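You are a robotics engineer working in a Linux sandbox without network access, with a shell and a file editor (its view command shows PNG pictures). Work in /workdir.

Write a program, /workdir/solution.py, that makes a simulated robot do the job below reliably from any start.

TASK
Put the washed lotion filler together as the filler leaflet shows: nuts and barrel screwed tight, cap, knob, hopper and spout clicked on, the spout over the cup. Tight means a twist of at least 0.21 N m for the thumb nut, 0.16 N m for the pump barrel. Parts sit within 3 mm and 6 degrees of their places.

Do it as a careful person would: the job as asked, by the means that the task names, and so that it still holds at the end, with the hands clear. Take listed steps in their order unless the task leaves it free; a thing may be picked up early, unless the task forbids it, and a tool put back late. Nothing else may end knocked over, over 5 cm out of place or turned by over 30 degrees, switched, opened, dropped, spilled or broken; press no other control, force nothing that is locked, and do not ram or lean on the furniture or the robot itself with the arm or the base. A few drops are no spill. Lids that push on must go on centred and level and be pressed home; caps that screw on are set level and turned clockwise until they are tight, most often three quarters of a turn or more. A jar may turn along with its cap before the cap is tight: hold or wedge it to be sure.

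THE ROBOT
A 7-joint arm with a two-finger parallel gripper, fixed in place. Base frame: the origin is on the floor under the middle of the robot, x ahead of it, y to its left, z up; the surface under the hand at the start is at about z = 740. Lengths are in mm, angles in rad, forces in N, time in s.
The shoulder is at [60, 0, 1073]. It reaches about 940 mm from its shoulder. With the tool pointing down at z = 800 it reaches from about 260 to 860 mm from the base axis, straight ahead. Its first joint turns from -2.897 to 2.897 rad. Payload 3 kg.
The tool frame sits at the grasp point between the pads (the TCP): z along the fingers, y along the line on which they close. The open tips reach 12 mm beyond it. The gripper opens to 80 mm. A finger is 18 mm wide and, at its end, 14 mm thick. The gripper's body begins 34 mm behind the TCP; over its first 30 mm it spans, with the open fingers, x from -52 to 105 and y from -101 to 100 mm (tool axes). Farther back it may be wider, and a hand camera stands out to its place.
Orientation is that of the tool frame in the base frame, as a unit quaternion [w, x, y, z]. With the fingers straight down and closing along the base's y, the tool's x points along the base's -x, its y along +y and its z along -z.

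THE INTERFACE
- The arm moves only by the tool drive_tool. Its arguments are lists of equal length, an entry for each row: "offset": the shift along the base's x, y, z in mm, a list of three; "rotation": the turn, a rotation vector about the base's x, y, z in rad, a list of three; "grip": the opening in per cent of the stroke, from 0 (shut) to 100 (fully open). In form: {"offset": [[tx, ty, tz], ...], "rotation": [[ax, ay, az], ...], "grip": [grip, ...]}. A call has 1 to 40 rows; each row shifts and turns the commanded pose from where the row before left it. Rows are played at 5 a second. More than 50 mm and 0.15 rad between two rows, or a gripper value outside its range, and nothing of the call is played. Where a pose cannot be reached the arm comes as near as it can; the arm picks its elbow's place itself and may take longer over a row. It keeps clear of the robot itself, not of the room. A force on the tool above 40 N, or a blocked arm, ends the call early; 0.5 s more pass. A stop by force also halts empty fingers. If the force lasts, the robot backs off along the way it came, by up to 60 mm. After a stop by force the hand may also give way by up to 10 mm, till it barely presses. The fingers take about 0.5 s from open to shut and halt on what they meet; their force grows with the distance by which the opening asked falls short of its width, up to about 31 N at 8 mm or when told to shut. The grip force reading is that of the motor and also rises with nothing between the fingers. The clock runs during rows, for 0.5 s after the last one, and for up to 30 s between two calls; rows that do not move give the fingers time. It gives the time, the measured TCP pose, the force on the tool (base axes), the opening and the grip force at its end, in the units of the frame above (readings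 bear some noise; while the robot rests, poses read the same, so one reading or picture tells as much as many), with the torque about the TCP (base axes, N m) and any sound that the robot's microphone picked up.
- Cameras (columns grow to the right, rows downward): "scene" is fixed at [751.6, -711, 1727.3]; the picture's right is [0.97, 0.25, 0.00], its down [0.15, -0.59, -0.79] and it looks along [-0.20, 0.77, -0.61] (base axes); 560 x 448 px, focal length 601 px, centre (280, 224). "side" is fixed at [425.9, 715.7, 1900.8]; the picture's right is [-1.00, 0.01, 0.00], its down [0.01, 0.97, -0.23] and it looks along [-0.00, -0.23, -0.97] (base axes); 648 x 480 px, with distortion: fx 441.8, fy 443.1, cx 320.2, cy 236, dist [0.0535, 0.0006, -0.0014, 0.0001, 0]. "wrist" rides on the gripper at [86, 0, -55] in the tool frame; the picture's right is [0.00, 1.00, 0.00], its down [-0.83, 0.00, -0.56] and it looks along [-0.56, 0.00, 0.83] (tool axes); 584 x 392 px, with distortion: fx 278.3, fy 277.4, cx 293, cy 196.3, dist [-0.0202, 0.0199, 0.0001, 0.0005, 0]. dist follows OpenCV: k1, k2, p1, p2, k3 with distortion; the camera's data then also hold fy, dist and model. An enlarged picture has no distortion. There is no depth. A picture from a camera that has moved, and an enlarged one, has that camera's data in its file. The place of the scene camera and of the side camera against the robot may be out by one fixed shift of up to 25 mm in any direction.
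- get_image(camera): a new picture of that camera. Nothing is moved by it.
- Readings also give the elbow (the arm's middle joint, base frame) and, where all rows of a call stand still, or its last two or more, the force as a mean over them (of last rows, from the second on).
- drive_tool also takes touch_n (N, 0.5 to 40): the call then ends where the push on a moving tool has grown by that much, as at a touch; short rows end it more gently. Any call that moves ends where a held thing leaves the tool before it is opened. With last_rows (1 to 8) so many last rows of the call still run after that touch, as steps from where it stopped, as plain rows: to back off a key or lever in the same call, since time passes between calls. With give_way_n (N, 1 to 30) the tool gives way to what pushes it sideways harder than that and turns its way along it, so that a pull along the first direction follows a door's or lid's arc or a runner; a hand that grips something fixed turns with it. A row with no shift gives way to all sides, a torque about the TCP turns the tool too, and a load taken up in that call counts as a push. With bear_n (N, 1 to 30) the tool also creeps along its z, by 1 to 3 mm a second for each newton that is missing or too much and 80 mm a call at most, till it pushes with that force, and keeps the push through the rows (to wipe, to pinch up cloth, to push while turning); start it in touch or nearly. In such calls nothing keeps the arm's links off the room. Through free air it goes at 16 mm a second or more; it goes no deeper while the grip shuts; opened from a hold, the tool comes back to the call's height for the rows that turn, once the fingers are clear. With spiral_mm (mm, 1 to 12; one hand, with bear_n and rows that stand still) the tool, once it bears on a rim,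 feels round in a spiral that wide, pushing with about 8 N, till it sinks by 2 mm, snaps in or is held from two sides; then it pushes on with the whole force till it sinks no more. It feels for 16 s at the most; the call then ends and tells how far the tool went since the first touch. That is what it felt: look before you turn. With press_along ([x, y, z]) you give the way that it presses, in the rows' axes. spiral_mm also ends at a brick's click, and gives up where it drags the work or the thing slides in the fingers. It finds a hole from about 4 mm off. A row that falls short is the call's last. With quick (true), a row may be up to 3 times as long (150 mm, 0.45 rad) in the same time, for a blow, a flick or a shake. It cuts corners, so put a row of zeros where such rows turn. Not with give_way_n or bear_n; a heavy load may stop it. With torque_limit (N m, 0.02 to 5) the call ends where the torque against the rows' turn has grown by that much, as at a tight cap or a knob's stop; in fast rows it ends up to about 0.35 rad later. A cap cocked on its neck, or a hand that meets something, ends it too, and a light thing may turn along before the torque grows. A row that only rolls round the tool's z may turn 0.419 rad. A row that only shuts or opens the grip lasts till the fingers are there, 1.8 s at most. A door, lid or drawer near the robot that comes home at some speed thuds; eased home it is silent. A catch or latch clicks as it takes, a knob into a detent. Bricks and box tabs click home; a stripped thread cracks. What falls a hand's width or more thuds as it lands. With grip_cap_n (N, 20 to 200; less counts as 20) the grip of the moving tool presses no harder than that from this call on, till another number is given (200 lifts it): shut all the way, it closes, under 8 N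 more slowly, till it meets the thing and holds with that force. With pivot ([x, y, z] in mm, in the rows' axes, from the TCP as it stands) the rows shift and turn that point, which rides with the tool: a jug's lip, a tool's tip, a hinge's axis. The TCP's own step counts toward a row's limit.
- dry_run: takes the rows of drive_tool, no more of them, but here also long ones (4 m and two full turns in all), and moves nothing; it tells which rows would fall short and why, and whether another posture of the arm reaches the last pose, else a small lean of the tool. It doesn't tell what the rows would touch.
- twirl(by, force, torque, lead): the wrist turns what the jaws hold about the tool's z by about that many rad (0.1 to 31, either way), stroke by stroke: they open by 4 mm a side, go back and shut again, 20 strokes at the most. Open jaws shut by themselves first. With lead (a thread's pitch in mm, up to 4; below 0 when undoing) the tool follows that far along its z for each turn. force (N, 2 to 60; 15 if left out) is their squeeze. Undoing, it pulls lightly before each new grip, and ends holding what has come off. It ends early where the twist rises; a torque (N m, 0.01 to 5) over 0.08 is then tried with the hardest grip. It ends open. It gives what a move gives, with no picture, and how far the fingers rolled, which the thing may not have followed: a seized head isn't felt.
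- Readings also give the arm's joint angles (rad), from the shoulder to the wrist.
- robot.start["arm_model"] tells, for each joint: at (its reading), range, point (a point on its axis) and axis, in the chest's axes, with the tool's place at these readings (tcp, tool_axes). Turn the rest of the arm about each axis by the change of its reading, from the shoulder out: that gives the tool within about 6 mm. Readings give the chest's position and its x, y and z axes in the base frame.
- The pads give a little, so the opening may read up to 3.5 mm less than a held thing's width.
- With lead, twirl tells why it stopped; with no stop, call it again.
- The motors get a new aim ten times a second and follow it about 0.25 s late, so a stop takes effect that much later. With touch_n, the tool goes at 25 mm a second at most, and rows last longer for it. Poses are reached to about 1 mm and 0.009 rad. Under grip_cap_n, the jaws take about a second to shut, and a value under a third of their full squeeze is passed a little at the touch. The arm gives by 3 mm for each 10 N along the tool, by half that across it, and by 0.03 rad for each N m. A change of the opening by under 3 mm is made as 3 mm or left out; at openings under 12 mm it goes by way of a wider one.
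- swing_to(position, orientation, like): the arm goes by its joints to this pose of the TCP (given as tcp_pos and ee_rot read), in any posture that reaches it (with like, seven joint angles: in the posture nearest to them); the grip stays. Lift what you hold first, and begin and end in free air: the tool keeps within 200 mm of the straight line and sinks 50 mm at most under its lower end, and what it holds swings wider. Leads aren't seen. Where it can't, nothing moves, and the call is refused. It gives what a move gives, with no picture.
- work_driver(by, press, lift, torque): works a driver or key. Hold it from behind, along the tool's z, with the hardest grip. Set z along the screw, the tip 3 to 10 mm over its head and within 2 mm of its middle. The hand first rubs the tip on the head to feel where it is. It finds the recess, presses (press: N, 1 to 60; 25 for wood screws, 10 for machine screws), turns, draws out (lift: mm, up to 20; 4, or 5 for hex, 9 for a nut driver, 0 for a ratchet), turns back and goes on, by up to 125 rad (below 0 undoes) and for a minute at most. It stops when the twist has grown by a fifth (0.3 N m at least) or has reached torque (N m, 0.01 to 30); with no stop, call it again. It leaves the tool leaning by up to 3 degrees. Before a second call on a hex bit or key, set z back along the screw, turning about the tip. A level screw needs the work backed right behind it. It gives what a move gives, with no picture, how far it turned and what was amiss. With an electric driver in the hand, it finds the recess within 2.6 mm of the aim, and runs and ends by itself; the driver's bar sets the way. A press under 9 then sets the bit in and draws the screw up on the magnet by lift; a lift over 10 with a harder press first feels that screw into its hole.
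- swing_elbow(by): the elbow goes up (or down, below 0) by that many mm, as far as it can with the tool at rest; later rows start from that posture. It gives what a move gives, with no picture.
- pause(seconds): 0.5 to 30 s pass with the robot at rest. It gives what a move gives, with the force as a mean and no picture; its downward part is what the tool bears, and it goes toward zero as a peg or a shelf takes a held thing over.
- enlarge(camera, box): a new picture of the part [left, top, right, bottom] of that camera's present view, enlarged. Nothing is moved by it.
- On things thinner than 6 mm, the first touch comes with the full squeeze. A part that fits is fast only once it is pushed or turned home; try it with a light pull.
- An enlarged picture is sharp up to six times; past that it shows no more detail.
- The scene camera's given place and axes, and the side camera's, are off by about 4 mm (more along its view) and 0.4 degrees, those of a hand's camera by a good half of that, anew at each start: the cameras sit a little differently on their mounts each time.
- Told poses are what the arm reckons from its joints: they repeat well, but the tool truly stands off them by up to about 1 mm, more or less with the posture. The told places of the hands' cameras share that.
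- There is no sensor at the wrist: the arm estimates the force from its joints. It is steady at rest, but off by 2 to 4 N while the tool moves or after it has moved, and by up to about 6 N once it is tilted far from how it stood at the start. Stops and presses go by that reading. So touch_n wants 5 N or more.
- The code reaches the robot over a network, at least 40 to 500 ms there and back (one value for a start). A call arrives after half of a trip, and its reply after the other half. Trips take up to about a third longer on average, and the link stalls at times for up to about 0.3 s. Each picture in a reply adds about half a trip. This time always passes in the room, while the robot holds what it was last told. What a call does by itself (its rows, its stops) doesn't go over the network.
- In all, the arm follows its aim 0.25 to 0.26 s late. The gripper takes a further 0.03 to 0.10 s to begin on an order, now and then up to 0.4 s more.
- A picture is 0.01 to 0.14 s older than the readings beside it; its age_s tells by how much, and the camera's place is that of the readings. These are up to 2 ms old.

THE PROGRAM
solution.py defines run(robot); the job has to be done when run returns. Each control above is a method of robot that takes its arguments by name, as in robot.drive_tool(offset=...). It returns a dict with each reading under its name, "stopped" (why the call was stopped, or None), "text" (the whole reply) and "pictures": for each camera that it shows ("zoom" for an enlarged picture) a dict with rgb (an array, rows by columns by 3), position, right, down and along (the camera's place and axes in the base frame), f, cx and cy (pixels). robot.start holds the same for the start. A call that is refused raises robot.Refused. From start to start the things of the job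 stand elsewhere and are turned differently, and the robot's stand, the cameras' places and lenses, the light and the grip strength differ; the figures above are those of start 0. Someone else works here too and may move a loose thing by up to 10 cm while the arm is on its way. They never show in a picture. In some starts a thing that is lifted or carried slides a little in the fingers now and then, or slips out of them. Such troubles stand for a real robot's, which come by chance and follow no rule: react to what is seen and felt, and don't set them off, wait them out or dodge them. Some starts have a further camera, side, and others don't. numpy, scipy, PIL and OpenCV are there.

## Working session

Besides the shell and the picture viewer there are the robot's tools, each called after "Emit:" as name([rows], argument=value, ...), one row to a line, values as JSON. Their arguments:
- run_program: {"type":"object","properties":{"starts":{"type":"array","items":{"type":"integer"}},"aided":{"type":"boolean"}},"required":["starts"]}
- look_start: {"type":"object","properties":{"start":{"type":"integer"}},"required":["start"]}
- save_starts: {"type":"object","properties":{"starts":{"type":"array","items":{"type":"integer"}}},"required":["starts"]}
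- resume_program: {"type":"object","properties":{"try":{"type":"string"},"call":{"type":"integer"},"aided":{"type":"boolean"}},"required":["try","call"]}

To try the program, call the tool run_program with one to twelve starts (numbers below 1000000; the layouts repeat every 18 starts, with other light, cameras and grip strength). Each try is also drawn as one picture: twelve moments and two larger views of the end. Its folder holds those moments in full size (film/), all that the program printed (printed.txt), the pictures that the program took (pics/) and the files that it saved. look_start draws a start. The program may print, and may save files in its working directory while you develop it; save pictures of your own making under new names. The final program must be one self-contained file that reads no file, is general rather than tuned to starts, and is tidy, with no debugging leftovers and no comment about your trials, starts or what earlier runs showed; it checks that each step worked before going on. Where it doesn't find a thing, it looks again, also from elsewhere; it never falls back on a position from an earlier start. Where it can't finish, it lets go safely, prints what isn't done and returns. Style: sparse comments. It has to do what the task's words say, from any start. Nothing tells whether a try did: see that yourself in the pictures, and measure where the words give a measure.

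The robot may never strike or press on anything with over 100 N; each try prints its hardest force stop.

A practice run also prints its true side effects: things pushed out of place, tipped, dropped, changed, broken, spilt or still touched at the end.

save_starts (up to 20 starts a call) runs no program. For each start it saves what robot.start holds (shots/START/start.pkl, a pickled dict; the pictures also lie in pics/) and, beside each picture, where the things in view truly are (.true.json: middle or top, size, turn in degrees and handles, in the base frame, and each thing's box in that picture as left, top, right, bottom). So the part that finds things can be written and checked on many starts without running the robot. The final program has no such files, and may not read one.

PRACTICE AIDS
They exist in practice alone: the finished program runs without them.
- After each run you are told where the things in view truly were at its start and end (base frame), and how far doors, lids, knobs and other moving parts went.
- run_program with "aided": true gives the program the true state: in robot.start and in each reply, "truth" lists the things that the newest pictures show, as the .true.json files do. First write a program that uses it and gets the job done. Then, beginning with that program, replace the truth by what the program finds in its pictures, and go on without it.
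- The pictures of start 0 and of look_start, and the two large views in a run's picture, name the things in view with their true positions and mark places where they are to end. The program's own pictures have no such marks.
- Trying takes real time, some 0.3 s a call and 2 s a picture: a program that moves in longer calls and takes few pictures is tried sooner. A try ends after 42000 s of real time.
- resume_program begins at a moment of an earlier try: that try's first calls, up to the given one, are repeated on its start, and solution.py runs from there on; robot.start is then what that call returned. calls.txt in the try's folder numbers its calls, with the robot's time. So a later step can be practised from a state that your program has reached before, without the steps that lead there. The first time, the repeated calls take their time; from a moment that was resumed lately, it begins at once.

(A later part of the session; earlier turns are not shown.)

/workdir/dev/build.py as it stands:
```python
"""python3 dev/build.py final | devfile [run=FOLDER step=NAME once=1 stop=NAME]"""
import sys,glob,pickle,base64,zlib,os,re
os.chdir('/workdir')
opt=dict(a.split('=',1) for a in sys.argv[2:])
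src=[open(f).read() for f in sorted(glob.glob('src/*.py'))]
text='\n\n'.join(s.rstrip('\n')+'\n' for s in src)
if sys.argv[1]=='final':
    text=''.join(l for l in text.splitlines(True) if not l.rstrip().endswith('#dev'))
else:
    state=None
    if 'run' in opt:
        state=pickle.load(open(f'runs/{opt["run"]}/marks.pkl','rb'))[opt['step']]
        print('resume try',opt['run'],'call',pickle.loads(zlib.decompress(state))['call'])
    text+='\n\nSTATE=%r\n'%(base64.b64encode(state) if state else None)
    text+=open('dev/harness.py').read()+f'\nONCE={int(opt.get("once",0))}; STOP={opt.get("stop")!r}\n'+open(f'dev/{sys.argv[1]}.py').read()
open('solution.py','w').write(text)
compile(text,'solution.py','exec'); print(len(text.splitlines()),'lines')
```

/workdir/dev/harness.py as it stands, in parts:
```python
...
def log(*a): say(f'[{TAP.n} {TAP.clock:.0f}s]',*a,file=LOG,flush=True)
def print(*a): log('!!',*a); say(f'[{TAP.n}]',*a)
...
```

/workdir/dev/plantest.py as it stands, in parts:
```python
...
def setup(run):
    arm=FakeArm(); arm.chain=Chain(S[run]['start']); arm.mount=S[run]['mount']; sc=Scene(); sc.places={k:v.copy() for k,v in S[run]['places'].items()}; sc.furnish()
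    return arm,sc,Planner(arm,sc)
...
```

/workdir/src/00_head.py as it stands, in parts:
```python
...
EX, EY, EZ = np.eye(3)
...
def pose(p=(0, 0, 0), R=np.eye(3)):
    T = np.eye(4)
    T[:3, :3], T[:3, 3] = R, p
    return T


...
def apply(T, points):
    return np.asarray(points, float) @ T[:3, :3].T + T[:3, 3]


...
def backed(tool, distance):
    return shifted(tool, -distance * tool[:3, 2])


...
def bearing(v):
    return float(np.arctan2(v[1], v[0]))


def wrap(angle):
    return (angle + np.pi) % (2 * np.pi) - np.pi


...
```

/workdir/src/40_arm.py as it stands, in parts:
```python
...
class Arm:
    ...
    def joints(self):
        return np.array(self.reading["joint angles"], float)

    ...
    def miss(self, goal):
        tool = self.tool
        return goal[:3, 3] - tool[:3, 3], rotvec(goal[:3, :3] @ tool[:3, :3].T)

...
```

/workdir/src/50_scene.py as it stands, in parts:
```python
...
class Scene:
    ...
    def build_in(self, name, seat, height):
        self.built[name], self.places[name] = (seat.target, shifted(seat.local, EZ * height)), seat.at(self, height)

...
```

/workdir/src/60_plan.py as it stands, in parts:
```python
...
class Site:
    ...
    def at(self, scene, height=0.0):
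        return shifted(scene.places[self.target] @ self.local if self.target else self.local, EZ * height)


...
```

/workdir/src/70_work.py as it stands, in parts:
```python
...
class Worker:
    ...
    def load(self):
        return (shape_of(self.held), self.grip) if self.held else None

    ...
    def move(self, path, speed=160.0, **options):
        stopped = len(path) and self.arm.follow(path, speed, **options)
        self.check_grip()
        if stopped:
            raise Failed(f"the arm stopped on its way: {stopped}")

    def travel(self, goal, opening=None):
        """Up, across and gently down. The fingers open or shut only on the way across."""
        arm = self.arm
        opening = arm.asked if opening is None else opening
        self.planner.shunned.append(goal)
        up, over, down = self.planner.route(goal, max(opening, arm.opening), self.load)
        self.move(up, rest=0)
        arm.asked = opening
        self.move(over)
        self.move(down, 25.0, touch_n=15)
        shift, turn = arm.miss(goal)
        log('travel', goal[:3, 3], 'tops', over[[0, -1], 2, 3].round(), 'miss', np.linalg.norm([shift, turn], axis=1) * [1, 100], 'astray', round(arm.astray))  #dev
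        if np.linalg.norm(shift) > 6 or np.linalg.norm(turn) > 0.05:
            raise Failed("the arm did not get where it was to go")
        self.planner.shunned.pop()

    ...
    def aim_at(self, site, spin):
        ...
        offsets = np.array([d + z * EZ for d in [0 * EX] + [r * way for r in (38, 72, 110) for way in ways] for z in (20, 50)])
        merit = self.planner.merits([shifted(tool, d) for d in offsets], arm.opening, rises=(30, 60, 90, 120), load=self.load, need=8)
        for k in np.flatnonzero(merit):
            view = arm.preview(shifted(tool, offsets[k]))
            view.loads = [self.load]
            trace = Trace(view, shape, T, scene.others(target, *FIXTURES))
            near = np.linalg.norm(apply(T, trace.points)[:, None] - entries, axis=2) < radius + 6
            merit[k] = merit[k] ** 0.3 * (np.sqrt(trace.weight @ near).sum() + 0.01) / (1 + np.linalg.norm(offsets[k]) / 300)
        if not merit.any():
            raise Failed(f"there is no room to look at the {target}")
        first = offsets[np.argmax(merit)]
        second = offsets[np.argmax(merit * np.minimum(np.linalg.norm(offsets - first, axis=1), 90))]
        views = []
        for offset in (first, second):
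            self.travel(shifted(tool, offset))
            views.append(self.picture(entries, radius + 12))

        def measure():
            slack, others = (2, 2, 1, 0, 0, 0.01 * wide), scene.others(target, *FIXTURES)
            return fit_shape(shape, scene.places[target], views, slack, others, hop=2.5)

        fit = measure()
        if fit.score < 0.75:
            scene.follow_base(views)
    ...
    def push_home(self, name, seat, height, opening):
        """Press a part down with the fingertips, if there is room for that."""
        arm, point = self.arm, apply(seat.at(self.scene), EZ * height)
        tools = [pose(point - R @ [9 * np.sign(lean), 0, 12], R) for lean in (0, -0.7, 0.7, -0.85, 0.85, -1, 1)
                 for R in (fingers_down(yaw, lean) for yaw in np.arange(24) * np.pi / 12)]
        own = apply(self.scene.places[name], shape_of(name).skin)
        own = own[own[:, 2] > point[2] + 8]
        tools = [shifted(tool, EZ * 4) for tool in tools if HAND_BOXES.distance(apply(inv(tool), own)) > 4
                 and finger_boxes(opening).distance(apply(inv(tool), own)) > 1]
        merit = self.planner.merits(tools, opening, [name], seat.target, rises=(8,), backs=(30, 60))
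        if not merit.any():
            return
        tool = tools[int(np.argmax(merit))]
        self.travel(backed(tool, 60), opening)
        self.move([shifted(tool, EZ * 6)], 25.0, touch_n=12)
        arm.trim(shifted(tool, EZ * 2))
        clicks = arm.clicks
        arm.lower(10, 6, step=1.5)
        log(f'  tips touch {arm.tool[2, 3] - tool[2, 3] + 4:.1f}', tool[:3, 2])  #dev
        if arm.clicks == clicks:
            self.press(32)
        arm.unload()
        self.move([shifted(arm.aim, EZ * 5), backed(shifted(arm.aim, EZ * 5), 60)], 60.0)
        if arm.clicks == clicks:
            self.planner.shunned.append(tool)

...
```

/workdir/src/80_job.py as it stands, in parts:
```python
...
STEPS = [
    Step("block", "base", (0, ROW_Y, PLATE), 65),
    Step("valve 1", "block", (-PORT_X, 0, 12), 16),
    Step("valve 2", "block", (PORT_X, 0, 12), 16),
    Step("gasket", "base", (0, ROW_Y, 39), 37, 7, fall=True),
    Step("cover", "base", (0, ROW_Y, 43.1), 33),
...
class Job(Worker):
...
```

Emit:
run_program(starts=[135,129], aided=true)

```text
start 135: the program ran to its end; ended at 3072 s after 1258 calls; force stops 0; side effects: none; picture: runs/048_start135/film.png
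truly, at the start (base frame, mm): filler base middle [381.0, 485.0, 777.0], turned -135.0 degrees; valve block middle [243.0, 850.0, 759.0], turned -42.0 degrees; check valve middle [19.0, 752.0, 759.0], turned 72.0 degrees; check valve middle [65.0, 701.0, 759.0], turned -42.0 degrees; gasket middle [139.0, 734.0, 755.0], turned -42.0 degrees; port cover middle [191.0, 792.0, 766.0], turned -42.0 degrees; piston middle [604.0, 339.0, 812.0], turned -44.0 degrees; dose collar middle [631.0, 268.0, 753.0], turned 35.0 degrees; drip cup middle [461.0, 324.0, 756.0], turned -44.0 degrees; hopper lid middle [559.0, 390.0, 760.0], turned -11.0 degrees; thumb nut middle [116.0, 656.0, 753.0], turned -42.0 degrees; thumb nut middle [322.0, 648.0, 748.0], turned 22.0 degrees; pump barrel middle [692.0, 361.0, 764.0], turned 46.0 degrees; barrel cap middle [527.0, 260.0, 754.0], turned -44.0 degrees; plunger knob middle [607.0, 177.0, 758.0], turned -24.0 degrees; spout middle [676.0, 300.0, 754.0], turned 137.0 degrees
truly, at the end (base frame, mm): filler base middle [379.0, 484.0, 777.0], turned -136.0 degrees; valve block middle [407.0, 455.0, 765.0], turned 44.0 degrees; check valve middle [368.0, 416.0, 777.0], turned 32.0 degrees; check valve middle [446.0, 493.0, 777.0], turned -81.0 degrees; gasket middle [408.0, 455.0, 781.0], turned -136.0 degrees; port cover middle [407.0, 455.0, 796.0], turned -136.0 degrees; piston middle [407.0, 455.0, 872.0], turned -12.0 degrees; dose collar middle [407.0, 455.0, 902.0], turned 66.0 degrees; drip cup middle [315.0, 471.0, 762.0], turned -70.0 degrees; hopper lid middle [446.0, 493.0, 911.0], turned 26.0 degrees; thumb nut middle [336.0, 385.0, 801.0], turned -109.0 degrees; thumb nut middle [479.0, 525.0, 801.0], turned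 -41.0 degrees; pump barrel middle [407.0, 455.0, 841.0], turned -67.0 degrees; barrel cap middle [407.0, 455.0, 885.0], turned 0.0 degrees; plunger knob middle [407.0, 455.0, 939.0], turned 16.0 degrees; spout middle [344.0, 442.0, 827.0], turned -137.0 degrees
[185] gasket: the gasket does not sit in its place
[281] nut 1: the nut 1 is not where it was
[511] barrel: the barrel is not where it was
[855] spout: the spout is not home
[951] spout: the spout is not home
[1004] spout: the spout is not home
[1088] spout: the spout is not home
[1095] spout: the arm did not get where it was to go
[1097] spout: the arm did not get where it was to go
end 1258 calls 3072 s, cpu 299

start 129: the program ran to its end; ended at 2141 s after 850 calls; force stops 0; side effects: none; picture: runs/048_start129/film.png
truly, at the start (base frame, mm): filler base middle [405.0, 477.0, 777.0], turned -43.0 degrees; valve block middle [232.0, 771.0, 759.0], turned -45.0 degrees; check valve middle [9.0, 682.0, 759.0], turned 59.0 degrees; check valve middle [45.0, 633.0, 759.0], turned -45.0 degrees; gasket middle [122.0, 661.0, 755.0], turned -45.0 degrees; port cover middle [174.0, 732.0, 766.0], turned 137.0 degrees; piston middle [609.0, 258.0, 812.0], turned -45.0 degrees; dose collar middle [666.0, 165.0, 753.0], turned 88.0 degrees; drip cup middle [455.0, 251.0, 756.0], turned 57.0 degrees; hopper lid middle [540.0, 344.0, 760.0], turned 137.0 degrees; thumb nut middle [91.0, 611.0, 753.0], turned 120.0 degrees; thumb nut middle [250.0, 426.0, 748.0], turned -25.0 degrees; pump barrel middle [696.0, 281.0, 764.0], turned 47.0 degrees; barrel cap middle [531.0, 180.0, 754.0], turned -45.0 degrees; plunger knob middle [623.0, 135.0, 758.0], turned 25.0 degrees; spout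 middle [750.0, 225.0, 752.0], turned -151.0 degrees
truly, at the end (base frame, mm): filler base middle [405.0, 476.0, 777.0], turned -43.0 degrees; valve block middle [432.0, 507.0, 765.0], turned -43.0 degrees; check valve middle [473.0, 469.0, 777.0], turned 63.0 degrees; check valve middle [392.0, 543.0, 777.0], turned -59.0 degrees; gasket middle [433.0, 506.0, 781.0], turned -43.0 degrees; port cover middle [432.0, 506.0, 796.0], turned -43.0 degrees; piston middle [432.0, 505.0, 872.0], turned -22.0 degrees; dose collar middle [432.0, 505.0, 902.0], turned 43.0 degrees; drip cup middle [422.0, 413.0, 762.0], turned 87.0 degrees; hopper lid middle [391.0, 542.0, 911.0], turned 56.0 degrees; thumb nut middle [359.0, 574.0, 801.0], turned 105.0 degrees; thumb nut middle [506.0, 438.0, 801.0], turned -96.0 degrees; pump barrel middle [432.0, 506.0, 841.0], turned -41.0 degrees; barrel cap middle [432.0, 506.0, 885.0], turned 6.0 degrees; plunger knob middle [432.0, 505.0, 939.0], turned 80.0 degrees; spout middle [449.0, 443.0, 827.0], turned -42.0 degrees
[416] barrel: the barrel is not where it was
end 850 calls 2141 s, cpu 107
```

```bash
cd /workdir && W=190 python3 dev/brief.py 048; grep -h "  tray" runs/048*/log.txt | cut -c1-120 | head -20
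```

```text
##### 048_start129 layout 3
 33 block: plan block merit 0.11 seat [0., 0., 22.], 0.0, [4.5, 12.0], [0.11]
 387 barrel: plan barrel merit 0.10 via None [35.16 620.29 763.58]  yaw-90.0 [-6., 0., 78.], 1.57, [12.0, 12.0], [0.35, 0.32]
 416 barrel: sight barrel [36.68 624.08 763.85] z[99.88 -4.85 0. ] yaw87.2 moved [1.19 3.21 0.64] score 0.35 seen 1.00
 416 barrel: !! barrel: the barrel is not where it was
 444 barrel: survey: stray ['barrel'] missing [] barrel [36.16 636.18 763.74] z[99.98 1.81 -0. ] yaw-89.0
 674 spout: plan spout merit 0.01 via None [503.16 182.96 756.86]  yaw120.0 [7.96, 0.8 , 19.01], 1.57, [12.0, 12.0], [0.02, 0.18, 0.1]
 700 spout: plan spout merit 0.05 via cover [470.75 465.9 795.85]  yaw-12.9 [5.82, 0.58, 24.46], 0.82, [12.0, 12.0], [0.12, 0.1]
 731 spout: plan spout merit 0.09 seat [4.36, -0.44, 23.09], 0.82, [12.0, 12.0], [0.09]
    nut 1:16rad nut 2:38rad nut 1b:24rad barrel:12rad cap:18 knob:16 spout:8 hopper:15 lid:12(no) | end 850 calls 2141 s, cpu 107
##### 048_start135 layout 9
 31 : doubtful barrel 0.70 [726.06 326.84 763.73] z[-72.73 68.63 0. ] yaw46.7 | 0.27 [391.02 -362.29 740.01] z[0. 0. 100.] yaw-29.3 | 0.15 [347.06 467.27 846. ] z[0. 0. -100.] yaw-153.6 |
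 32 block: plan block merit 0.00 seat None
 35 block: !! replan block 0.23 -> 0.00
 36 block: plan block merit 0.00 seat None
 51 block: plan block merit 0.03 seat [-18. , 0. , 30.99], 0.6, [12.0, 12.0], [0.03]
 53 block: sight block [295.92 804.37 747.99] z[-2.15 1.57 99.96] yaw138.5 moved [1.59 0.87 -4.03] score 0.97 seen 0.50
 107 valve 1: in hand valve 1 [-0.22 0.17 -0.53] [-0.35 1.19 0. ] score 0.69 seen 0.70
 175 gasket: in hand gasket [0.29 0.01 3.66] [0.05 -1.05 -0.04] score 0.93 seen 0.57
 178 gasket: sink gap 6.58 off [0.56 0.17] [0.2 -1.9 0.4]
 179 gasket: sink gap 6.08 off [0.54 0.16] [0.4 -1.9 0.5]
 185 gasket: confirm gasket [-0.43 -0.57 2.24] [-0.3 -1. 0.67] score 0.48 seen 0.60
 185 gasket: confirm gasket [-0.43 -0.57 2.24] [-0.3 -1. 0.67] score 0.48 seen 0.60
 185 gasket: !! gasket: the gasket does not sit in its place
 212 gasket: survey: stray [] missing []
 238 gasket: sink gap 5.25 off [0.26 0.54] [-0.6 -2. 1.2]
 239 gasket: sink gap 4.85 off [0.17 0.52] [-0.9 -2. 1.1]
 240 gasket: sink gap -5.06 off [-0.01 -0.09] [-0.91 -1.86 6.64]
 281 nut 1: sight nut 1 [321.38 647.57 740.53] z[0. 0. 100.] yaw-54.7 moved [-0.05 -0.14 0.26] score 0.47 seen 1.00
 281 nut 1: !! nut 1: the nut 1 is not where it was
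 309 nut 1: survey: stray ['nut 1'] missing [] nut 1 [273.65 574.34 740.02] z[0. 0. 100.] yaw-159.4
 455 nut 2: confirm nut 2 [1.98 -2.07 0.14] [0.25 0.06 0. ] score 0.83 seen 0.84
 488 barrel: plan barrel merit 0.08 via None [58.49 693.21 763.84]  yaw-90.0 [-6., 0., 45.], 1.57, [12.0, 12.0], [0.19, 0.32]
 511 barrel: sight barrel [57.91 694.27 763.79] z[99.88 -4.92 -0. ] yaw87.2 moved [-0.26 0.92 0.16] score 0.32 seen 1.00
 511 barrel: !! barrel: the barrel is not where it was
 539 barrel: survey: stray ['barrel'] missing [] barrel [58.46 705.44 763.74] z[100. -0.18 -0. ] yaw-90.1
 750 cup: sink gap 2.82 off [0.13 0.36] [-0.8 -3.2 4.8]
 755 spout: plan spout merit 0.03 via None [554.09 267.54 757.11]  yaw90.0 [-7.96, -0.8 , 19.01], 1.57, [12.0, 12.0], [0.34, 0.1, 0.07]
 779 spout: plan spout merit 0.04 via cover [366.69 417.11 796.06]  yaw13.8 [-5.32, 0.53, 21.72], 1.1, [12.0, 12.0], [0.1, 0.07]
 809 spout: plan spout merit 0.07 seat [0. , -49.03, 59.26], 0.33, [12.0, 12.0], [0.07]
 855 spout: confirm spout [-1.74 0.24 -0.05] [0.2 0.1 -4.47] score 0.92 seen 0.86
 855 spout: confirm spout [0.43 -0.17 -0.89] [-0. 0.27 -4.48] score 0.92 seen 0.84
 855 spout: !! spout: the spout is not home
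 881 spout: survey: stray [] missing []
 891 spout: confirm spout [-0.33 -1.71 -0.06] [0.3 0.62 -4.5 ] score 0.80 seen 0.88
 891 spout: confirm spout [0.01 -0.13 -0. ] [0.11 0.63 -4.53] score 0.80 seen 0.88
 891 spout: plan spout merit 0.07 seat [0. , -49.03, 59.26], 0.33, [12.0, 12.0], [0.07]
 902 spout: HEARD  pop
 951 spout: !! spout: the spout is not home
 977 spout: survey: stray [] missing []
 987 spout: confirm spout [-0.44 -1.48 2.17] [4.79 0.72 -0.71] score 0.78 seen 0.97
 987 spout: confirm spout [0.21 0.38 2.2 ] [4.7 0.75 -0.63] score 0.78 seen 0.97
 1004 spout: confirm spout [-0.61 0.67 -0.67] [-0.47 0.15 -8.47] score 0.92 seen 0.85
 1004 spout: confirm spout [0.54 -0.1 -0.45] [-0.19 0.21 -8.68] score 0.92 seen 0.85
 1004 spout: !! spout: the spout is not home
 1030 spout: survey: stray [] missing []
 1040 spout: confirm spout [-0.35 -2.04 0.36] [0.28 0.35 -8.81] score 0.81 seen 0.88
 1040 spout: confirm spout [0.31 -0.05 0.33] [0.07 0.38 -8.7 ] score 0.80 seen 0.88
 1040 spout: plan spout merit 0.06 seat [0. , -48.67, 59.41], 0.46, [12.0, 12.0], [0.06]
 1052 spout: HEARD  pop
 1088 spout: confirm spout [-1.66 0.41 -0.29] [0.1 0.09 -5.17] score 0.93 seen 0.85
 1088 spout: confirm spout [0.46 -0.1 -0.57] [-0.14 0.26 -5.23] score 0.93 seen 0.84
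 1088 spout: !! spout: the spout is not home
 1095 spout: !! spout: the arm did not get where it was to go
 1097 spout: !! spout: the arm did not get where it was to go
 1124 spout: survey: stray [] missing []
 1134 spout: confirm spout [-0.43 -1.47 0.45] [-0.01 0.36 -5.19] score 0.78 seen 0.88
 1134 spout: confirm spout [0.29 -0.21 0.44] [-0.18 0.45 -5.27] score 0.78 seen 0.88
 1134 spout: plan spout merit 0.06 seat [0. , -49.03, 59.26], 0.33, [12.0, 12.0], [0.06]
 1146 spout: HEARD  pop
 1159 spout: in hand spout [-2.52 -0.14 2.41] [3.26 -1.66 1.21] score 0.94 seen 0.80
 1241 lid: in hand lid [-1.23 -0.01 6.12] [0.28 0.43 0.06] score 0.82 seen 0.68
    nut 1:17rad nut 2:38rad nut 1b:22rad barrel:12rad cap:15 knob:12 spout:12 spout:35(no) spout:8 spout:13 spout:11 hopper:14 lid:13(no) | end 1258 calls 3072 s, cpu 299
[444 1281s]   tray [600.15 249.55 739.92] z[  0.   0. 100.] yaw134.8 0.92
[444 1281s]   tray [146.41 683.39 739.77] z[  0.   0. 100.] yaw134.7 0.85
[212 431s]   tray [597.03 329.55 740.13] z[  0.   0. 100.] yaw135.7 0.97
[212 431s]   tray [165.82 760.49 740.07] z[  0.   0. 100.] yaw138.4 0.96
[309 620s]   tray [596.91 329.71 740.11] z[  0.   0. 100.] yaw135.7 0.97
[309 620s]   tray [165.74 760.51 740.07] z[  0.   0. 100.] yaw138.4 0.96
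[539 1442s]   tray [596.85 329.54 740.17] z[  0.   0. 100.] yaw135.7 0.97
[539 1442s]   tray [165.74 760.4  740.07] z[  0.   0. 100.] yaw138.4 0.96
[881 2221s]   tray [596.91 329.51 740.1 ] z[  0.   0. 100.] yaw135.7 0.97
[881 2221s]   tray [165.88 760.55 740.13] z[  0.   0. 100.] yaw138.4 0.96
[977 2426s]   tray [596.72 329.67 740.03] z[  0.   0. 100.] yaw135.7 0.95
[977 2426s]   tray [165.91 760.51 740.11] z[  0.   0. 100.] yaw138.4 0.97
[1030 2566s]   tray [596.98 329.8  740.11] z[  0.   0. 100.] yaw135.7 0.95
[1030 2566s]   tray [165.84 760.33 740.07] z[  0.   0. 100.] yaw138.4 0.97
[1124 2784s]   tray [596.81 329.57 740.14] z[  0.   0. 100.] yaw135.7 0.98
[1124 2784s]   tray [165.78 760.27 740.1 ] z[  0.   0. 100.] yaw138.4 0.96
```

```bash
cd /workdir && awk -F'[][ ]+' '$2>=815 && $2<=1135' runs/048_start135/log.txt | grep -v -E "travel|trim|tray" | cut -c1-230 | head -90
```

```text
[816 2091s]   gripped spout 8.2 26.9 off [-0.39 -1.07  0.46] [ 2.7  -0.6   1.36]
[818 2093s]   in hand spout [-0.7   0.04  0.03] [1.98 2.55 0.04] score 0.86 seen 0.85
[825 2114s]   target cover [-38.   1.  20.] [-80. -76.  50.] moved [-1.1   0.02  0.23] yaw -136.20 score 0.90 seen 0.23
[829 2122s]   in hand spout [-1.69 -0.08  1.5 ] [-0.26  2.    0.46] score 0.89 seen 0.84
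[833 2130s]   sink gap -0.88 off [ 0.43 -0.22] [-2.3 -0.7  4.6]
[837 2136s]   confirm spout [-0.23 -0.61  0.46] [ 2.56  0.75 -1.46] score 0.90 seen 1.00
[837 2136s]    truth spout [342.0, 445.0, 826.0] [788.0, 864.0] yaw -138.0 tilt 5 
[845 2162s]    > drive_tool {'touch_n': 6} | ft_force: [3.3, -0.7, 1.8] opening: 11.9 stopped in row 7: the force on the tool changed by as much as was asked; the commanded pose now lies on the row's line, as far along as the tool
[845 2162s]   tips touch 1.0 [-0.22  0.81 -0.54]
[851 2171s]    > drive_tool {} | ft_force: [4.3, 1.0, 13.4] mean force: [4.36, 0.95, 13.53] opening: 12.2 heard: snap
[851 2171s]   pressed 1.7 [ 1.04  1.63 11.97] snap
[855 2176s]   confirm spout [-1.74  0.24 -0.05] [ 0.2   0.1  -4.47] score 0.92 seen 0.86
[855 2176s]    truth spout [345.0, 444.0, 827.0] [793.0, 861.0] yaw -140.0 tilt 0 
[855 2176s]   base 0.70 -> 0.77 [-0.41  0.15 -0.08] 0.11
[855 2176s]   confirm spout [ 0.43 -0.17 -0.89] [-0.    0.27 -4.48] score 0.92 seen 0.84
[855 2176s]    truth spout [345.0, 444.0, 827.0] [793.0, 861.0] yaw -140.0 tilt 0 
[855 2176s] !! spout: the spout is not home
[881 2221s]   base 0.67 -> 0.82 [ 1.66  0.97 -0.09] -0.17
[891 2248s]    identify 0.01:0.79 0.01:0.79 1.82:0.23 0.01:0.79 0.19:0.39 0.14:0.45 1.39:0.35
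[891 2248s]   examine spout [367.85 416.64 792.96] 3 views: [366.97 417.77 793.07] z[-0.9  -0.61 99.99] yaw-140.6 score 0.79 seen 0.88
[891 2248s]    truth spout [345.0, 444.0, 827.0] [793.0, 861.0] yaw -140.0 tilt 0 
[891 2248s]   confirm spout [-0.33 -1.71 -0.06] [ 0.3   0.62 -4.5 ] score 0.80 seen 0.88
[891 2248s]    truth spout [345.0, 444.0, 827.0] [793.0, 861.0] yaw -140.0 tilt 0 
[891 2248s]   base 0.40 -> 0.70 [-0.3  -1.77 -0.15] 0.10
[891 2248s]   confirm spout [ 0.01 -0.13 -0.  ] [ 0.11  0.63 -4.53] score 0.80 seen 0.88
[891 2248s]    truth spout [345.0, 444.0, 827.0] [793.0, 861.0] yaw -140.0 tilt 0 
[891 2248s] plan spout merit 0.07 seat (array([  0.  , -49.03,  59.26]), 0.33, [12.0, 12.0], [0.07])
[895 2286s]   sight spout [366.67 416.94 792.8 ] z[  0.41  -0.62 100.  ] yaw-140.5 moved [-0.29 -0.83 -0.27] score 0.98 seen 0.93
[897 2290s]   sight spout [366.73 416.76 792.71] z[ -0.2    0.23 100.  ] yaw-140.5 moved [ 0.06 -0.18 -0.09] score 0.95 seen 0.98
[901 2298s]   gripped spout 8.2 27.3 off [ 0.11 -0.11  0.78] [ 0.13 -0.72  2.15]
[902 2300s]    > drive_tool {} | ft_force: [0.1, -0.5, 1.0] opening: 8.2 heard: pop
[903 2300s]   in hand spout [-0.5   0.04  0.15] [-0.78  0.67 -0.6 ] score 0.94 seen 0.84
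[911 2315s]   target cover [-27. -26.  20.] [  -3. -110.   50.] moved [-0.01 -0.95 -1.65] yaw -136.17 score 0.86 seen 0.23
[915 2323s]   in hand spout [-0.09 -0.02  0.17] [-0.02  0.17 -0.04] score 0.95 seen 0.84
[919 2331s]   sink gap -0.37 off [-0.24  1.2 ] [-1.1 -0.8  6.8]
[923 2337s]   confirm spout [ 0.4  -0.54  0.84] [ 2.2   0.43 -0.49] score 0.95 seen 1.00
[923 2337s]    truth spout [342.0, 444.0, 826.0] [788.0, 864.0] yaw -137.0 tilt 5 
[930 2354s]   tips touch 0.8 [ 0.  0. -1.]
[947 2379s]   pressed 0.0 [ 0.01  0.23 34.95] 
[951 2384s]   confirm spout [0.69 0.13 0.07] [ 0.88 -0.72 -0.32] score 0.66 seen 0.85
[951 2384s]    truth spout [342.0, 444.0, 826.0] [788.0, 864.0] yaw -137.0 tilt 5 
[951 2384s] !! spout: the spout is not home
[977 2426s]   base 0.57 -> 0.80 [ 0.65  1.89 -0.17] 0.10
[987 2452s]    identify 0.08:0.77 0.09:0.78 1.89:0.24 0.09:0.78 1.46:0.40 0.07:0.74 1.65:0.34
[987 2452s]   examine spout [366.85 416.28 792.06] 3 views: [367.35 417.2  795.16] z[-6.97  5.34 99.61] yaw-136.8 score 0.78 seen 0.98
[987 2452s]    truth spout [342.0, 444.0, 826.0] [788.0, 864.0] yaw -137.0 tilt 5 
[987 2452s]   confirm spout [-0.44 -1.48  2.17] [ 4.79  0.72 -0.71] score 0.78 seen 0.97
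[987 2452s]    truth spout [342.0, 444.0, 826.0] [788.0, 864.0] yaw -137.0 tilt 5 
[987 2452s]   base 0.37 -> 0.68 [-0.74 -1.87 -0.11] -0.04
[987 2452s]   confirm spout [0.21 0.38 2.2 ] [ 4.7   0.75 -0.63] score 0.78 seen 0.97
[987 2452s]    truth spout [342.0, 444.0, 826.0] [788.0, 864.0] yaw -137.0 tilt 5 
[995 2508s]   tips touch 0.9 [-0.22  0.81 -0.54]
[1000 2516s]    > drive_tool {} | ft_force: [5.0, -0.2, 13.6] mean force: [5.05, -0.12, 13.65] opening: 11.9 heard: snap
[1000 2516s]   pressed 1.2 [1.21 0.75 8.08] snap
[1004 2521s]   confirm spout [-0.61  0.67 -0.67] [-0.47  0.15 -8.47] score 0.92 seen 0.85
[1004 2521s]    truth spout [347.0, 446.0, 827.0] [793.0, 861.0] yaw -145.0 tilt 0 
[1004 2521s]   base 0.50 -> 0.74 [-1.04  0.83  0.03] 0.17
[1004 2521s]   confirm spout [ 0.54 -0.1  -0.45] [-0.19  0.21 -8.68] score 0.92 seen 0.85
[1004 2521s]    truth spout [347.0, 446.0, 827.0] [793.0, 861.0] yaw -145.0 tilt 0 
[1004 2521s] !! spout: the spout is not home
[1030 2566s]   base 0.60 -> 0.81 [ 1.83  1.35 -0.03] -0.09
[1040 2593s]    identify 0.01:0.80 0.01:0.80 1.71:0.21 0.01:0.80 0.09:0.36 1.42:0.33 1.49:0.32
[1040 2593s]   examine spout [367.84 415.97 792.38] 3 views: [367.04 417.34 793.11] z[ -0.66  -0.18 100.  ] yaw-144.8 score 0.80 seen 0.88
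[1040 2593s]    truth spout [347.0, 446.0, 827.0] [793.0, 861.0] yaw -145.0 tilt 0 
[1040 2593s]   confirm spout [-0.35 -2.04  0.36] [ 0.28  0.35 -8.81] score 0.81 seen 0.88
[1040 2593s]    truth spout [347.0, 446.0, 827.0] [793.0, 861.0] yaw -145.0 tilt 0 
[1040 2593s]   base 0.32 -> 0.74 [-0.75 -2.05 -0.08] -0.04
[1040 2593s]   confirm spout [ 0.31 -0.05  0.33] [ 0.07  0.38 -8.7 ] score 0.80 seen 0.88
[1040 2593s]    truth spout [347.0, 446.0, 827.0] [793.0, 861.0] yaw -145.0 tilt 0 
[1040 2593s] plan spout merit 0.06 seat (array([  0.  , -48.67,  59.41]), 0.46, [12.0, 12.0], [0.06])
[1044 2631s]   sight spout [366.89 416.48 792.87] z[  0.18  -0.48 100.  ] yaw-144.7 moved [-0.15 -0.85 -0.23] score 0.95 seen 0.89
[1046 2635s]   sight spout [366.94 416.3  792.71] z[ -0.33   0.29 100.  ] yaw-144.7 moved [ 0.05 -0.18 -0.17] score 0.94 seen 0.94
[1051 2645s]   gripped spout 8.5 26.8 off [-0.43 -0.22  0.55] [-0.26 -0.33  1.63]
[1052 2648s]    > drive_tool {} | ft_force: [-1.0, -1.9, -0.6] opening: 8.5 heard: pop
[1053 2648s]   in hand spout [ 0.02 -0.02  0.31] [-0.83 -0.59 -0.67] score 0.95 seen 0.82
[1059 2658s]   target cover [-27. -26.  20.] [-50.  52.  50.] moved [-0.54 -1.45  0.07] yaw -136.07 score 0.94 seen 0.22
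[1063 2666s]   in hand spout [-0.02  0.01  0.13] [ 0.06  0.1  -0.24] score 0.99 seen 0.81
[1067 2674s]   sink gap -1.08 off [-0.23  0.62] [-0.3 -2.8  5. ]
[1071 2680s]   confirm spout [-0.13 -0.43  0.32] [ 2.52  0.11 -0.3 ] score 0.98 seen 0.91
[1071 2680s]    truth spout [342.0, 444.0, 826.0] [788.0, 864.0] yaw -136.0 tilt 5 
[1078 2705s]   tips touch 1.2 [-0.22  0.81 -0.54]
[1084 2713s]    > drive_tool {} | ft_force: [2.1, -1.0, 13.1] mean force: [2.2, -0.92, 13.19] opening: 12.2 heard: snap
[1084 2713s]   pressed 1.8 [-0.04  0.37 13.22] snap
[1088 2719s]   confirm spout [-1.66  0.41 -0.29] [ 0.1   0.09 -5.17] score 0.93 seen 0.85
[1088 2719s]    truth spout [346.0, 444.0, 827.0] [793.0, 861.0] yaw -141.0 tilt 0 
[1088 2719s]   base 0.49 -> 0.76 [-0.86  0.8  -0.01] 0.15
[1088 2719s]   confirm spout [ 0.46 -0.1  -0.57] [-0.14  0.26 -5.23] score 0.93 seen 0.84
[1088 2719s]    truth spout [346.0, 444.0, 827.0] [793.0, 861.0] yaw -141.0 tilt 0 
[1088 2719s] !! spout: the spout is not home
[1095 2738s] !! spout: the arm did not get where it was to go
```

```bash
cd /workdir && cat > dev/spoutstat.py <<'EOF'
import glob,re,sys,numpy as np
num=lambda s:[float(x) for x in re.findall(r'-?\d+\.?\d*(?:e-?\d+)?',s)]
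for d in sorted(glob.glob('/workdir/runs/0[3-9]*_start*')):
    try: L=open(d+'/log.txt').read().split('\n')
    except: continue
    step='';yaw=None;before=None;push=None;hold=''
    for l in L:
        if '== mark' in l: step=l.split('== mark')[1].split('cpu')[0].strip()
        if step!='spout': continue
        if 'plan spout' in l and ' seat ' in l: hold=re.sub(r'\s+',' ',l.split('array(')[1])[:34] if 'array' in l else ''
        if 'target cover' in l: yaw=float(l.split('yaw ')[1].split()[0])
        if 'tips touch' in l: push=num(l.split('tips touch')[1]); 
        if 'pressed' in l: pr=l.split('pressed')[1]
        if 'confirm spout' in l:
            v=num(l.split('confirm spout')[1])
            if push and yaw is not None:
                z=np.array(push[1:4]); az=(np.degrees(np.arctan2(z[1],z[0]))-yaw+180)%360-180
                print(d.split('/')[-1],int(d.split('start')[1])%18,hold,'| lean %.2f az %4.0f touch %.1f'%(np.arccos(min(1,-z[2])),az,push[0]),'| before',before[3:6],'after',v[3:6],re.sub(r'\s+',' ',pr)); push=None
            before=v
EOF
python3 dev/spoutstat.py | cut -c1-220
```

```text
031_start40 4 [ 0. , -30.31, 59.62]), 0.6, [12.0 | lean 0.85 az -127 touch 2.2 | before [2.76, 0.03, -0.49] after [-0.43, 0.24, -4.37]  1.3 [-1.48 -1.16 13.51] 'snap'
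036_start45 9 [ 0. , -49.03, 59.26]), 0.33, [12. | lean 1.00 az -119 touch 1.0 | before [2.66, 0.49, -1.32] after [-0.07, 0.45, -5.29]  1.3 [-0.02 0.69 15.68] snap
036_start45 9 [ 0. , -48.67, 59.41]), 0.46, [12. | lean 1.00 az -104 touch 2.7 | before [2.34, -0.27, -0.15] after [-0.15, 0.37, 0.24]  1.9 [ 0.94 0.02 15.57] snap
038_start117 9 [ 0. , -49.03, 59.26]), 0.33, [12. | lean 1.00 az -119 touch 1.4 | before [2.74, 0.32, -0.56] after [-0.13, -0.18, -1.56]  1.5 [-0.19 0.08 10.56] snap
040_start116 8 [ 0. , -49.4 , 59.16]), 0.2, [12.0 | lean 1.00 az -126 touch 2.1 | before [4.15, -0.0, 0.75] after [-0.39, 0.14, -4.4]  1.3 [-0.21 0.25 15.18] snap
041_start108 0 [ 0. , -49.03, 59.26]), 0.33, [12. | lean 0.85 az -103 touch 1.3 | before [2.62, -0.11, 0.63] after [0.09, -0.02, 0.38]  1.2 [-0.26 -0.73 16.34] snap
041_start117 9 [ 0. , -49.03, 59.26]), 0.33, [12. | lean 1.00 az -104 touch 1.3 | before [2.76, -0.11, -1.1] after [-0.26, -0.26, -2.32]  0.8 [ 1.51 0.66 11.52] snap
041_start125 17 [ 0. , -49.03, 59.26]), 0.33, [12. | lean 1.00 az -107 touch 2.0 | before [2.71, -0.13, -0.03] after [-0.1, 0.09, 0.26]  1.4 [-0.69 1.27 13.67] snap
043_start132 6 [ 0. , -49.4 , 59.16]), 0.2, [12.0 | lean 1.00 az -127 touch 1.5 | before [4.44, -0.28, 0.21] after [-0.03, -0.46, -6.22]  1.3 [ 0.98 -0.81 20.39] snap
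043_start134 8 [ 0. , -49.03, 59.26]), 0.33, [12. | lean 1.00 az -110 touch 2.2 | before [2.21, -0.21, 0.53] after [-0.65, 0.46, 0.52]  1.4 [-0.71 0.61 9.5 ] snap
048_start135 9 [ 0. , -49.03, 59.26]), 0.33, [12. | lean 1.00 az -119 touch 1.0 | before [2.56, 0.75, -1.46] after [0.2, 0.1, -4.47]  1.7 [ 1.04 1.63 11.97] snap
048_start135 9 [ 0. , -49.03, 59.26]), 0.33, [12. | lean 0.00 az  136 touch 0.8 | before [2.2, 0.43, -0.49] after [0.88, -0.72, -0.32]  0.0 [ 0.01 0.23 34.95] 
048_start135 9 [ 0. , -49.03, 59.26]), 0.33, [12. | lean 1.00 az -119 touch 0.9 | before [4.7, 0.75, -0.63] after [-0.47, 0.15, -8.47]  1.2 [1.21 0.75 8.08] snap
048_start135 9 [ 0. , -48.67, 59.41]), 0.46, [12. | lean 1.00 az -119 touch 1.2 | before [2.52, 0.11, -0.3] after [0.1, 0.09, -5.17]  1.8 [-0.04 0.37 13.22] snap
048_start135 9 [ 0. , -49.03, 59.26]), 0.33, [12. | lean 1.00 az -104 touch 2.2 | before [2.36, 0.58, -1.05] after [0.01, -0.05, -1.38]  1.3 [-0.12 0.37 10.68] snap
```

```bash
cd /workdir && awk -F'[][ ]+' '$2>=1084 && $2<=1102' runs/048_start135/log.txt | cut -c1-330; python3 - <<'EOF'
import pickle,numpy as np
np.set_printoptions(precision=2,suppress=True,linewidth=200)
for n,name,q in pickle.load(open('/workdir/runs/048_start135/joints.pkl','rb')):
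    if 1076<=n<=1102: print(n,name,np.array(q))
EOF
```

```text
[1084 2713s]    > drive_tool {} | ft_force: [2.1, -1.0, 13.1] mean force: [2.2, -0.92, 13.19] opening: 12.2 heard: snap
[1084 2713s]   pressed 1.8 [-0.04  0.37 13.22] snap
[1088 2719s]   confirm spout [-1.66  0.41 -0.29] [ 0.1   0.09 -5.17] score 0.93 seen 0.85
[1088 2719s]    truth spout [346.0, 444.0, 827.0] [793.0, 861.0] yaw -141.0 tilt 0 
[1088 2719s]   base 0.49 -> 0.76 [-0.86  0.8  -0.01] 0.15
[1088 2719s]   confirm spout [ 0.46 -0.1  -0.57] [-0.14  0.26 -5.23] score 0.93 seen 0.84
[1088 2719s]    truth spout [346.0, 444.0, 827.0] [793.0, 861.0] yaw -141.0 tilt 0 
[1088 2719s] !! spout: the spout is not home
[1090 2727s] travel [ 405.3   386.44 1080.  ] tops [ 899. 1080.] miss [5.4  0.22] astray 2
[1091 2732s] travel [-148.47  643.08 1100.  ] tops [1086. 1100.] miss [5.5  0.31] astray 43
[1093 2735s] travel [   2.09  660.   1100.  ] tops [1105. 1100.] miss [5.9  0.59] astray 35
[1095 2738s] travel [ 152.55  642.13 1100.  ] tops [1106. 1100.] miss [6.55 0.33] astray 28
[1095 2738s] !! spout: the arm did not get where it was to go
[1097 2744s] travel [ 129.83  544.74 1080.  ] tops [1111. 1080.] miss [6.63 0.14] astray 2
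[1097 2744s] !! spout: the arm did not get where it was to go
[1099 2747s] travel [ 130.57  544.56 1080.  ] tops [1086. 1080.] miss [5.81 0.32] astray 1
[1101 2753s] travel [-114.61  649.97 1100.  ] tops [1087. 1100.] miss [0.75 0.39] astray 46
1076 drive_tool [0.7  0.33 0.03 2.4  1.74 0.86 0.49]
1077 drive_tool [0.7  0.33 0.03 2.4  1.74 0.86 0.49]
1078 drive_tool [0.7  0.35 0.03 2.39 1.75 0.86 0.47]
1079 drive_tool [0.7  0.35 0.03 2.39 1.75 0.86 0.47]
1080 drive_tool [0.7  0.35 0.03 2.39 1.75 0.86 0.46]
1081 drive_tool [0.7  0.35 0.03 2.39 1.75 0.86 0.46]
1082 drive_tool [0.7  0.35 0.03 2.39 1.75 0.87 0.46]
1083 drive_tool [0.7  0.35 0.03 2.39 1.76 0.87 0.45]
1084 drive_tool [0.7  0.36 0.03 2.39 1.76 0.87 0.46]
1085 drive_tool [0.7  0.34 0.04 2.4  1.75 0.86 0.47]
1086 drive_tool [0.7  0.33 0.04 2.4  1.74 0.86 0.48]
1087 drive_tool [ 0.64  0.18 -0.01  2.5   1.6   0.91  0.55]
1089 drive_tool [ 0.64  0.17 -0.01  2.5   1.59  0.91  0.56]
1090 drive_tool [ 0.76 -0.1   0.08  2.15  0.01  1.1   0.07]
1091 drive_tool [ 1.64  0.54  0.57  1.34 -0.83  1.61 -1.1 ]
1093 drive_tool [ 1.44  0.47  0.5   1.42 -0.78  1.56 -1.11]
1095 drive_tool [ 1.26  0.41  0.42  1.49 -0.73  1.52 -1.11]
1096 drive_tool [ 1.26  0.41  0.42  1.48 -0.73  1.53 -1.12]
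1097 drive_tool [ 1.08 -0.    0.36  2.03  0.    1.11  0.11]
1098 drive_tool [ 1.08 -0.01  0.36  2.02  0.    1.13  0.1 ]
1099 drive_tool [ 1.08 -0.01  0.36  2.04  0.    1.11  0.1 ]
1100 swing_to [ 1.08 -0.01  0.36  2.04  0.    1.11  0.1 ]
1101 drive_tool [ 1.56  0.55  0.61  1.36 -0.85  1.6  -1.09]
```

```bash
cd /workdir && awk -F'[][ ]+' '$2>=1052 && $2<=1084' runs/048_start135/log.txt | grep -E "travel|trim|>|sink" | cut -c1-250; for f in runs/04[1-8]_start*/log.txt; do grep -H "^\[[0-9]* [0-9]*s\] travel" $f | sed -E 's/(.*log.txt):\[([0-9]+) .*miss \[ *([0-9.]+).*/\3 \1 \2/' | awk '$1>3.5' | head -2; done | head -30
```

```text
[1052 2648s]    > drive_tool {} | ft_force: [-1.0, -1.9, -0.6] opening: 8.5 heard: pop
[1056 2656s] travel [306.09 426.32 889.58] tops [948. 948.] miss [3.94 0.55] astray 16
[1058 2658s] travel [283.68 504.59 919.58] tops [897. 920.] miss [4.05 0.4 ] astray 25
[1062 2666s] travel [332.98 451.17 889.66] tops [950. 950.] miss [3.75 0.55] astray 19
[1064 2669s]   trim [ 1.04 -1.41  0.  ] [-1.24 -1.74  0.  ]
[1065 2671s]   trim [-0.06 -0.41  0.  ] [-3.55 -2.41  0.  ]
[1067 2674s]   sink gap -1.08 off [-0.23  0.62] [-0.3 -2.8  5. ]
[1074 2695s] travel [381.2  362.3  876.27] tops [985. 985.] miss [4.6  0.36] astray 4
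[1076 2701s]   trim [-0.16 -0.67  0.  ] [ 0.01 -0.51  0.  ]
[1077 2702s]   trim [ 0.04 -0.47  0.  ] [-0.17  0.84  0.  ]
[1084 2713s]    > drive_tool {} | ft_force: [2.1, -1.0, 13.1] mean force: [2.2, -0.92, 13.19] opening: 12.2 heard: snap
3.7 runs/041_start109/log.txt 181
3.64 runs/041_start109/log.txt 403
3.96 runs/041_start117/log.txt 238
3.6 runs/041_start117/log.txt 242
8.71 runs/041_start120/log.txt 975
4.04 runs/041_start120/log.txt 977
3.74 runs/041_start122/log.txt 954
3.65 runs/041_start122/log.txt 1089
3.55 runs/043_start130/log.txt 654
3.58 runs/043_start130/log.txt 656
3.73 runs/043_start135/log.txt 379
3.66 runs/043_start137/log.txt 462
3.62 runs/043_start137/log.txt 464
3.85 runs/048_start135/log.txt 1006
3.86 runs/048_start135/log.txt 1007
```

```bash
cd /workdir && cat > /tmp/sub.py <<'EOF'
def sub(f, a, b, n=1):
    f='/workdir/src/'+f if not f.startswith('/') else f
    s=open(f).read()
    assert s.count(a)==n, (f, a, s.count(a))
    open(f,'w').write(s.replace(a,b))
EOF
cp /tmp/sub.py dev/sub.py; python3 - <<'EOF'
exec(open('/workdir/dev/sub.py').read())
f='70_work.py'
sub(f,'''        self.move(down, 25.0, touch_n=15)
        shift, turn = arm.miss(goal)
''','''        self.move(down, 25.0, touch_n=15)
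        if 3 < np.linalg.norm(arm.miss(goal)[0]) < 10:
            arm.aim = pose(arm.tool[:3, 3], arm.aim[:3, :3])
            self.move([goal], 25.0, touch_n=15)
        shift, turn = arm.miss(goal)
''')
sub(f,'''        arm, point = self.arm, apply(seat.at(self.scene), EZ * height)
        tools = [pose(point - R @ [9 * np.sign(lean), 0, 12], R) for lean in (0, -0.7, 0.7, -0.85, 0.85, -1, 1)
                 for R in (fingers_down(yaw, lean) for yaw in np.arange(24) * np.pi / 12)]
''','''        arm, place = self.arm, seat.at(self.scene)
        point, yaws = apply(place, EZ * height), bearing(place[:3, 0]) + np.arange(48) * np.pi / 24
        tools = [pose(point - R @ [9 * np.sign(lean), 0, 12], R) for lean in (0, -0.7, 0.7, -0.85, 0.85, -1, 1)
                 for R in (fingers_down(yaw, lean) for yaw in yaws)]
''')
sub(f,'''        if not merit.any():
            return
        tool = tools[int(np.argmax(merit))]
        self.travel(backed(tool, 60), opening)
''','''        if not merit.any():
            return
        if name == "spout":
            # Fingers that stand askew to the tube swivel it.
            merit *= 1e-3 + (np.array(tools)[:, :3, 1] @ place[:3, 0]) ** 14
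        tool = tools[int(np.argmax(merit))]
        self.travel(backed(tool, 60), opening)
''')
EOF
cat dev/diag.py | head -20; cat > dev/pushtest.py <<'EOF'
exec(open('/workdir/dev/plantest.py').read().split("if __name__")[0])
class Stop(Exception): pass
for run in S:
    arm,sc,pl=setup(run); job=Job.__new__(Job); job.arm,job.scene,job.planner=arm,sc,pl
    for st in STEPS:
        sc.build_in(st.name,st.seat,0)
        if st.name=='spout': break
    def travel(T,opening):
        z=T[:3,2]; print(int(run.split('start')[1])%18,'lean %.2f az %.0f'%(np.arccos(-z[2]),np.degrees(wrap(bearing(z)-bearing(sc.places['base'][:3,0])))),'align %.2f'%abs(T[:3,1]@sc.places['base'][:3,0]),end=' | '); pl.shunned.append(backed(T,-60)); raise Stop
    job.travel=travel
    t=time.time()
    for k in range(3):
        try: job.push_home('spout',st.seat,*st.push); print('none')
        except Stop: pass
    print('%.1fs'%((time.time()-t)/3))
EOF
OMP_NUM_THREADS=1 python3 dev/pushtest.py
```

```text
__name__='x'; exec(open('/workdir/dev/plantest.py').read())
import zlib
def frommark(run,step):
    m=pickle.loads(zlib.decompress(pickle.load(open(f'/workdir/runs/{run}/marks.pkl','rb'))[step]))
    arm=FakeArm(); arm.chain=Chain(m['start']); arm.mount=m['arm']['mount']; sc=Scene(); vars(sc).update(m['scene']); sc.built=m['worker'].get('built',sc.built); arm.tool=m['tool']; arm.joints=m['joints']
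    return arm,sc,Planner(arm,sc),[s for s in STEPS if s.name==step][0]
def upto(run,name):
    if run not in S: return frommark(run,name)
    arm,sc,pl=setup(run)
    for st in STEPS:
        if st.name==name: return arm,sc,pl,st
        sc.build_in(st.name,st.seat,0)
def diag(run,name,where='here',top=8,flt=lambda h:True,put={}):
    arm,sc,pl,st=upto(run,name); sc.places.update(put); site=Site(sc.places[name],rise=15.) if where=='here' else st.seat if where=='seat' else where; T=site.at(sc,site.rest); rows=[]
    clouds={n:sc.cloud([n]) for n in sc.places if n!=name}; clouds['fence']=sc.fence; allp=np.vstack(list(clouds.values()))
    for h in holds(kind_of(name)):
        if not flt(h): continue
        for s in spins_of(kind_of(name),T):
            t=T@s@h.T; e=ease(t)
            if not e: continue
1 lean 1.00 az -97 align 0.99 | 1 lean 1.00 az -97 align 0.99 | 1 lean 1.00 az -97 align 0.99 | 0.1s
9 lean 1.00 az -105 align 0.97 | 9 lean 1.00 az -105 align 0.97 | 9 lean 1.00 az -105 align 0.97 | 0.1s
0 lean 0.85 az -105 align 0.97 | 0 lean 0.85 az -105 align 0.97 | 0 lean 0.85 az -105 align 0.97 | 0.1s
2 lean 1.00 az -105 align 0.97 | 2 lean 1.00 az -105 align 0.97 | 2 lean 1.00 az -105 align 0.97 | 0.1s
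3 lean 1.00 az -142 align 0.61 | 3 lean 1.00 az -142 align 0.61 | 3 lean 1.00 az -142 align 0.61 | 0.1s
5 lean 0.85 az -105 align 0.97 | 5 lean 0.85 az -105 align 0.97 | 5 lean 0.85 az -105 align 0.97 | 0.1s
6 lean 1.00 az -105 align 0.97 | 6 lean 1.00 az -105 align 0.97 | 6 lean 1.00 az -105 align 0.97 | 0.1s
8 lean 1.00 az -105 align 0.97 | 8 lean 1.00 az -105 align 0.97 | 8 lean 1.00 az -105 align 0.97 | 0.1s
12 lean 1.00 az -105 align 0.97 | 12 lean 1.00 az -105 align 0.97 | 12 lean 1.00 az -105 align 0.97 | 0.1s
15 lean 1.00 az -105 align 0.97 | 15 lean 1.00 az -105 align 0.97 | 15 lean 1.00 az -105 align 0.97 | 0.1s
13 lean 1.00 az -105 align 0.97 | 13 lean 1.00 az -98 align 0.99 | 13 lean 1.00 az -105 align 0.97 | 0.1s
17 lean 1.00 az -105 align 0.97 | 17 lean 1.00 az -105 align 0.97 | 17 lean 1.00 az -105 align 0.97 | 0.1s
```

```bash
cd /workdir && python3 dev/build.py job
```

```text
2232 lines
```

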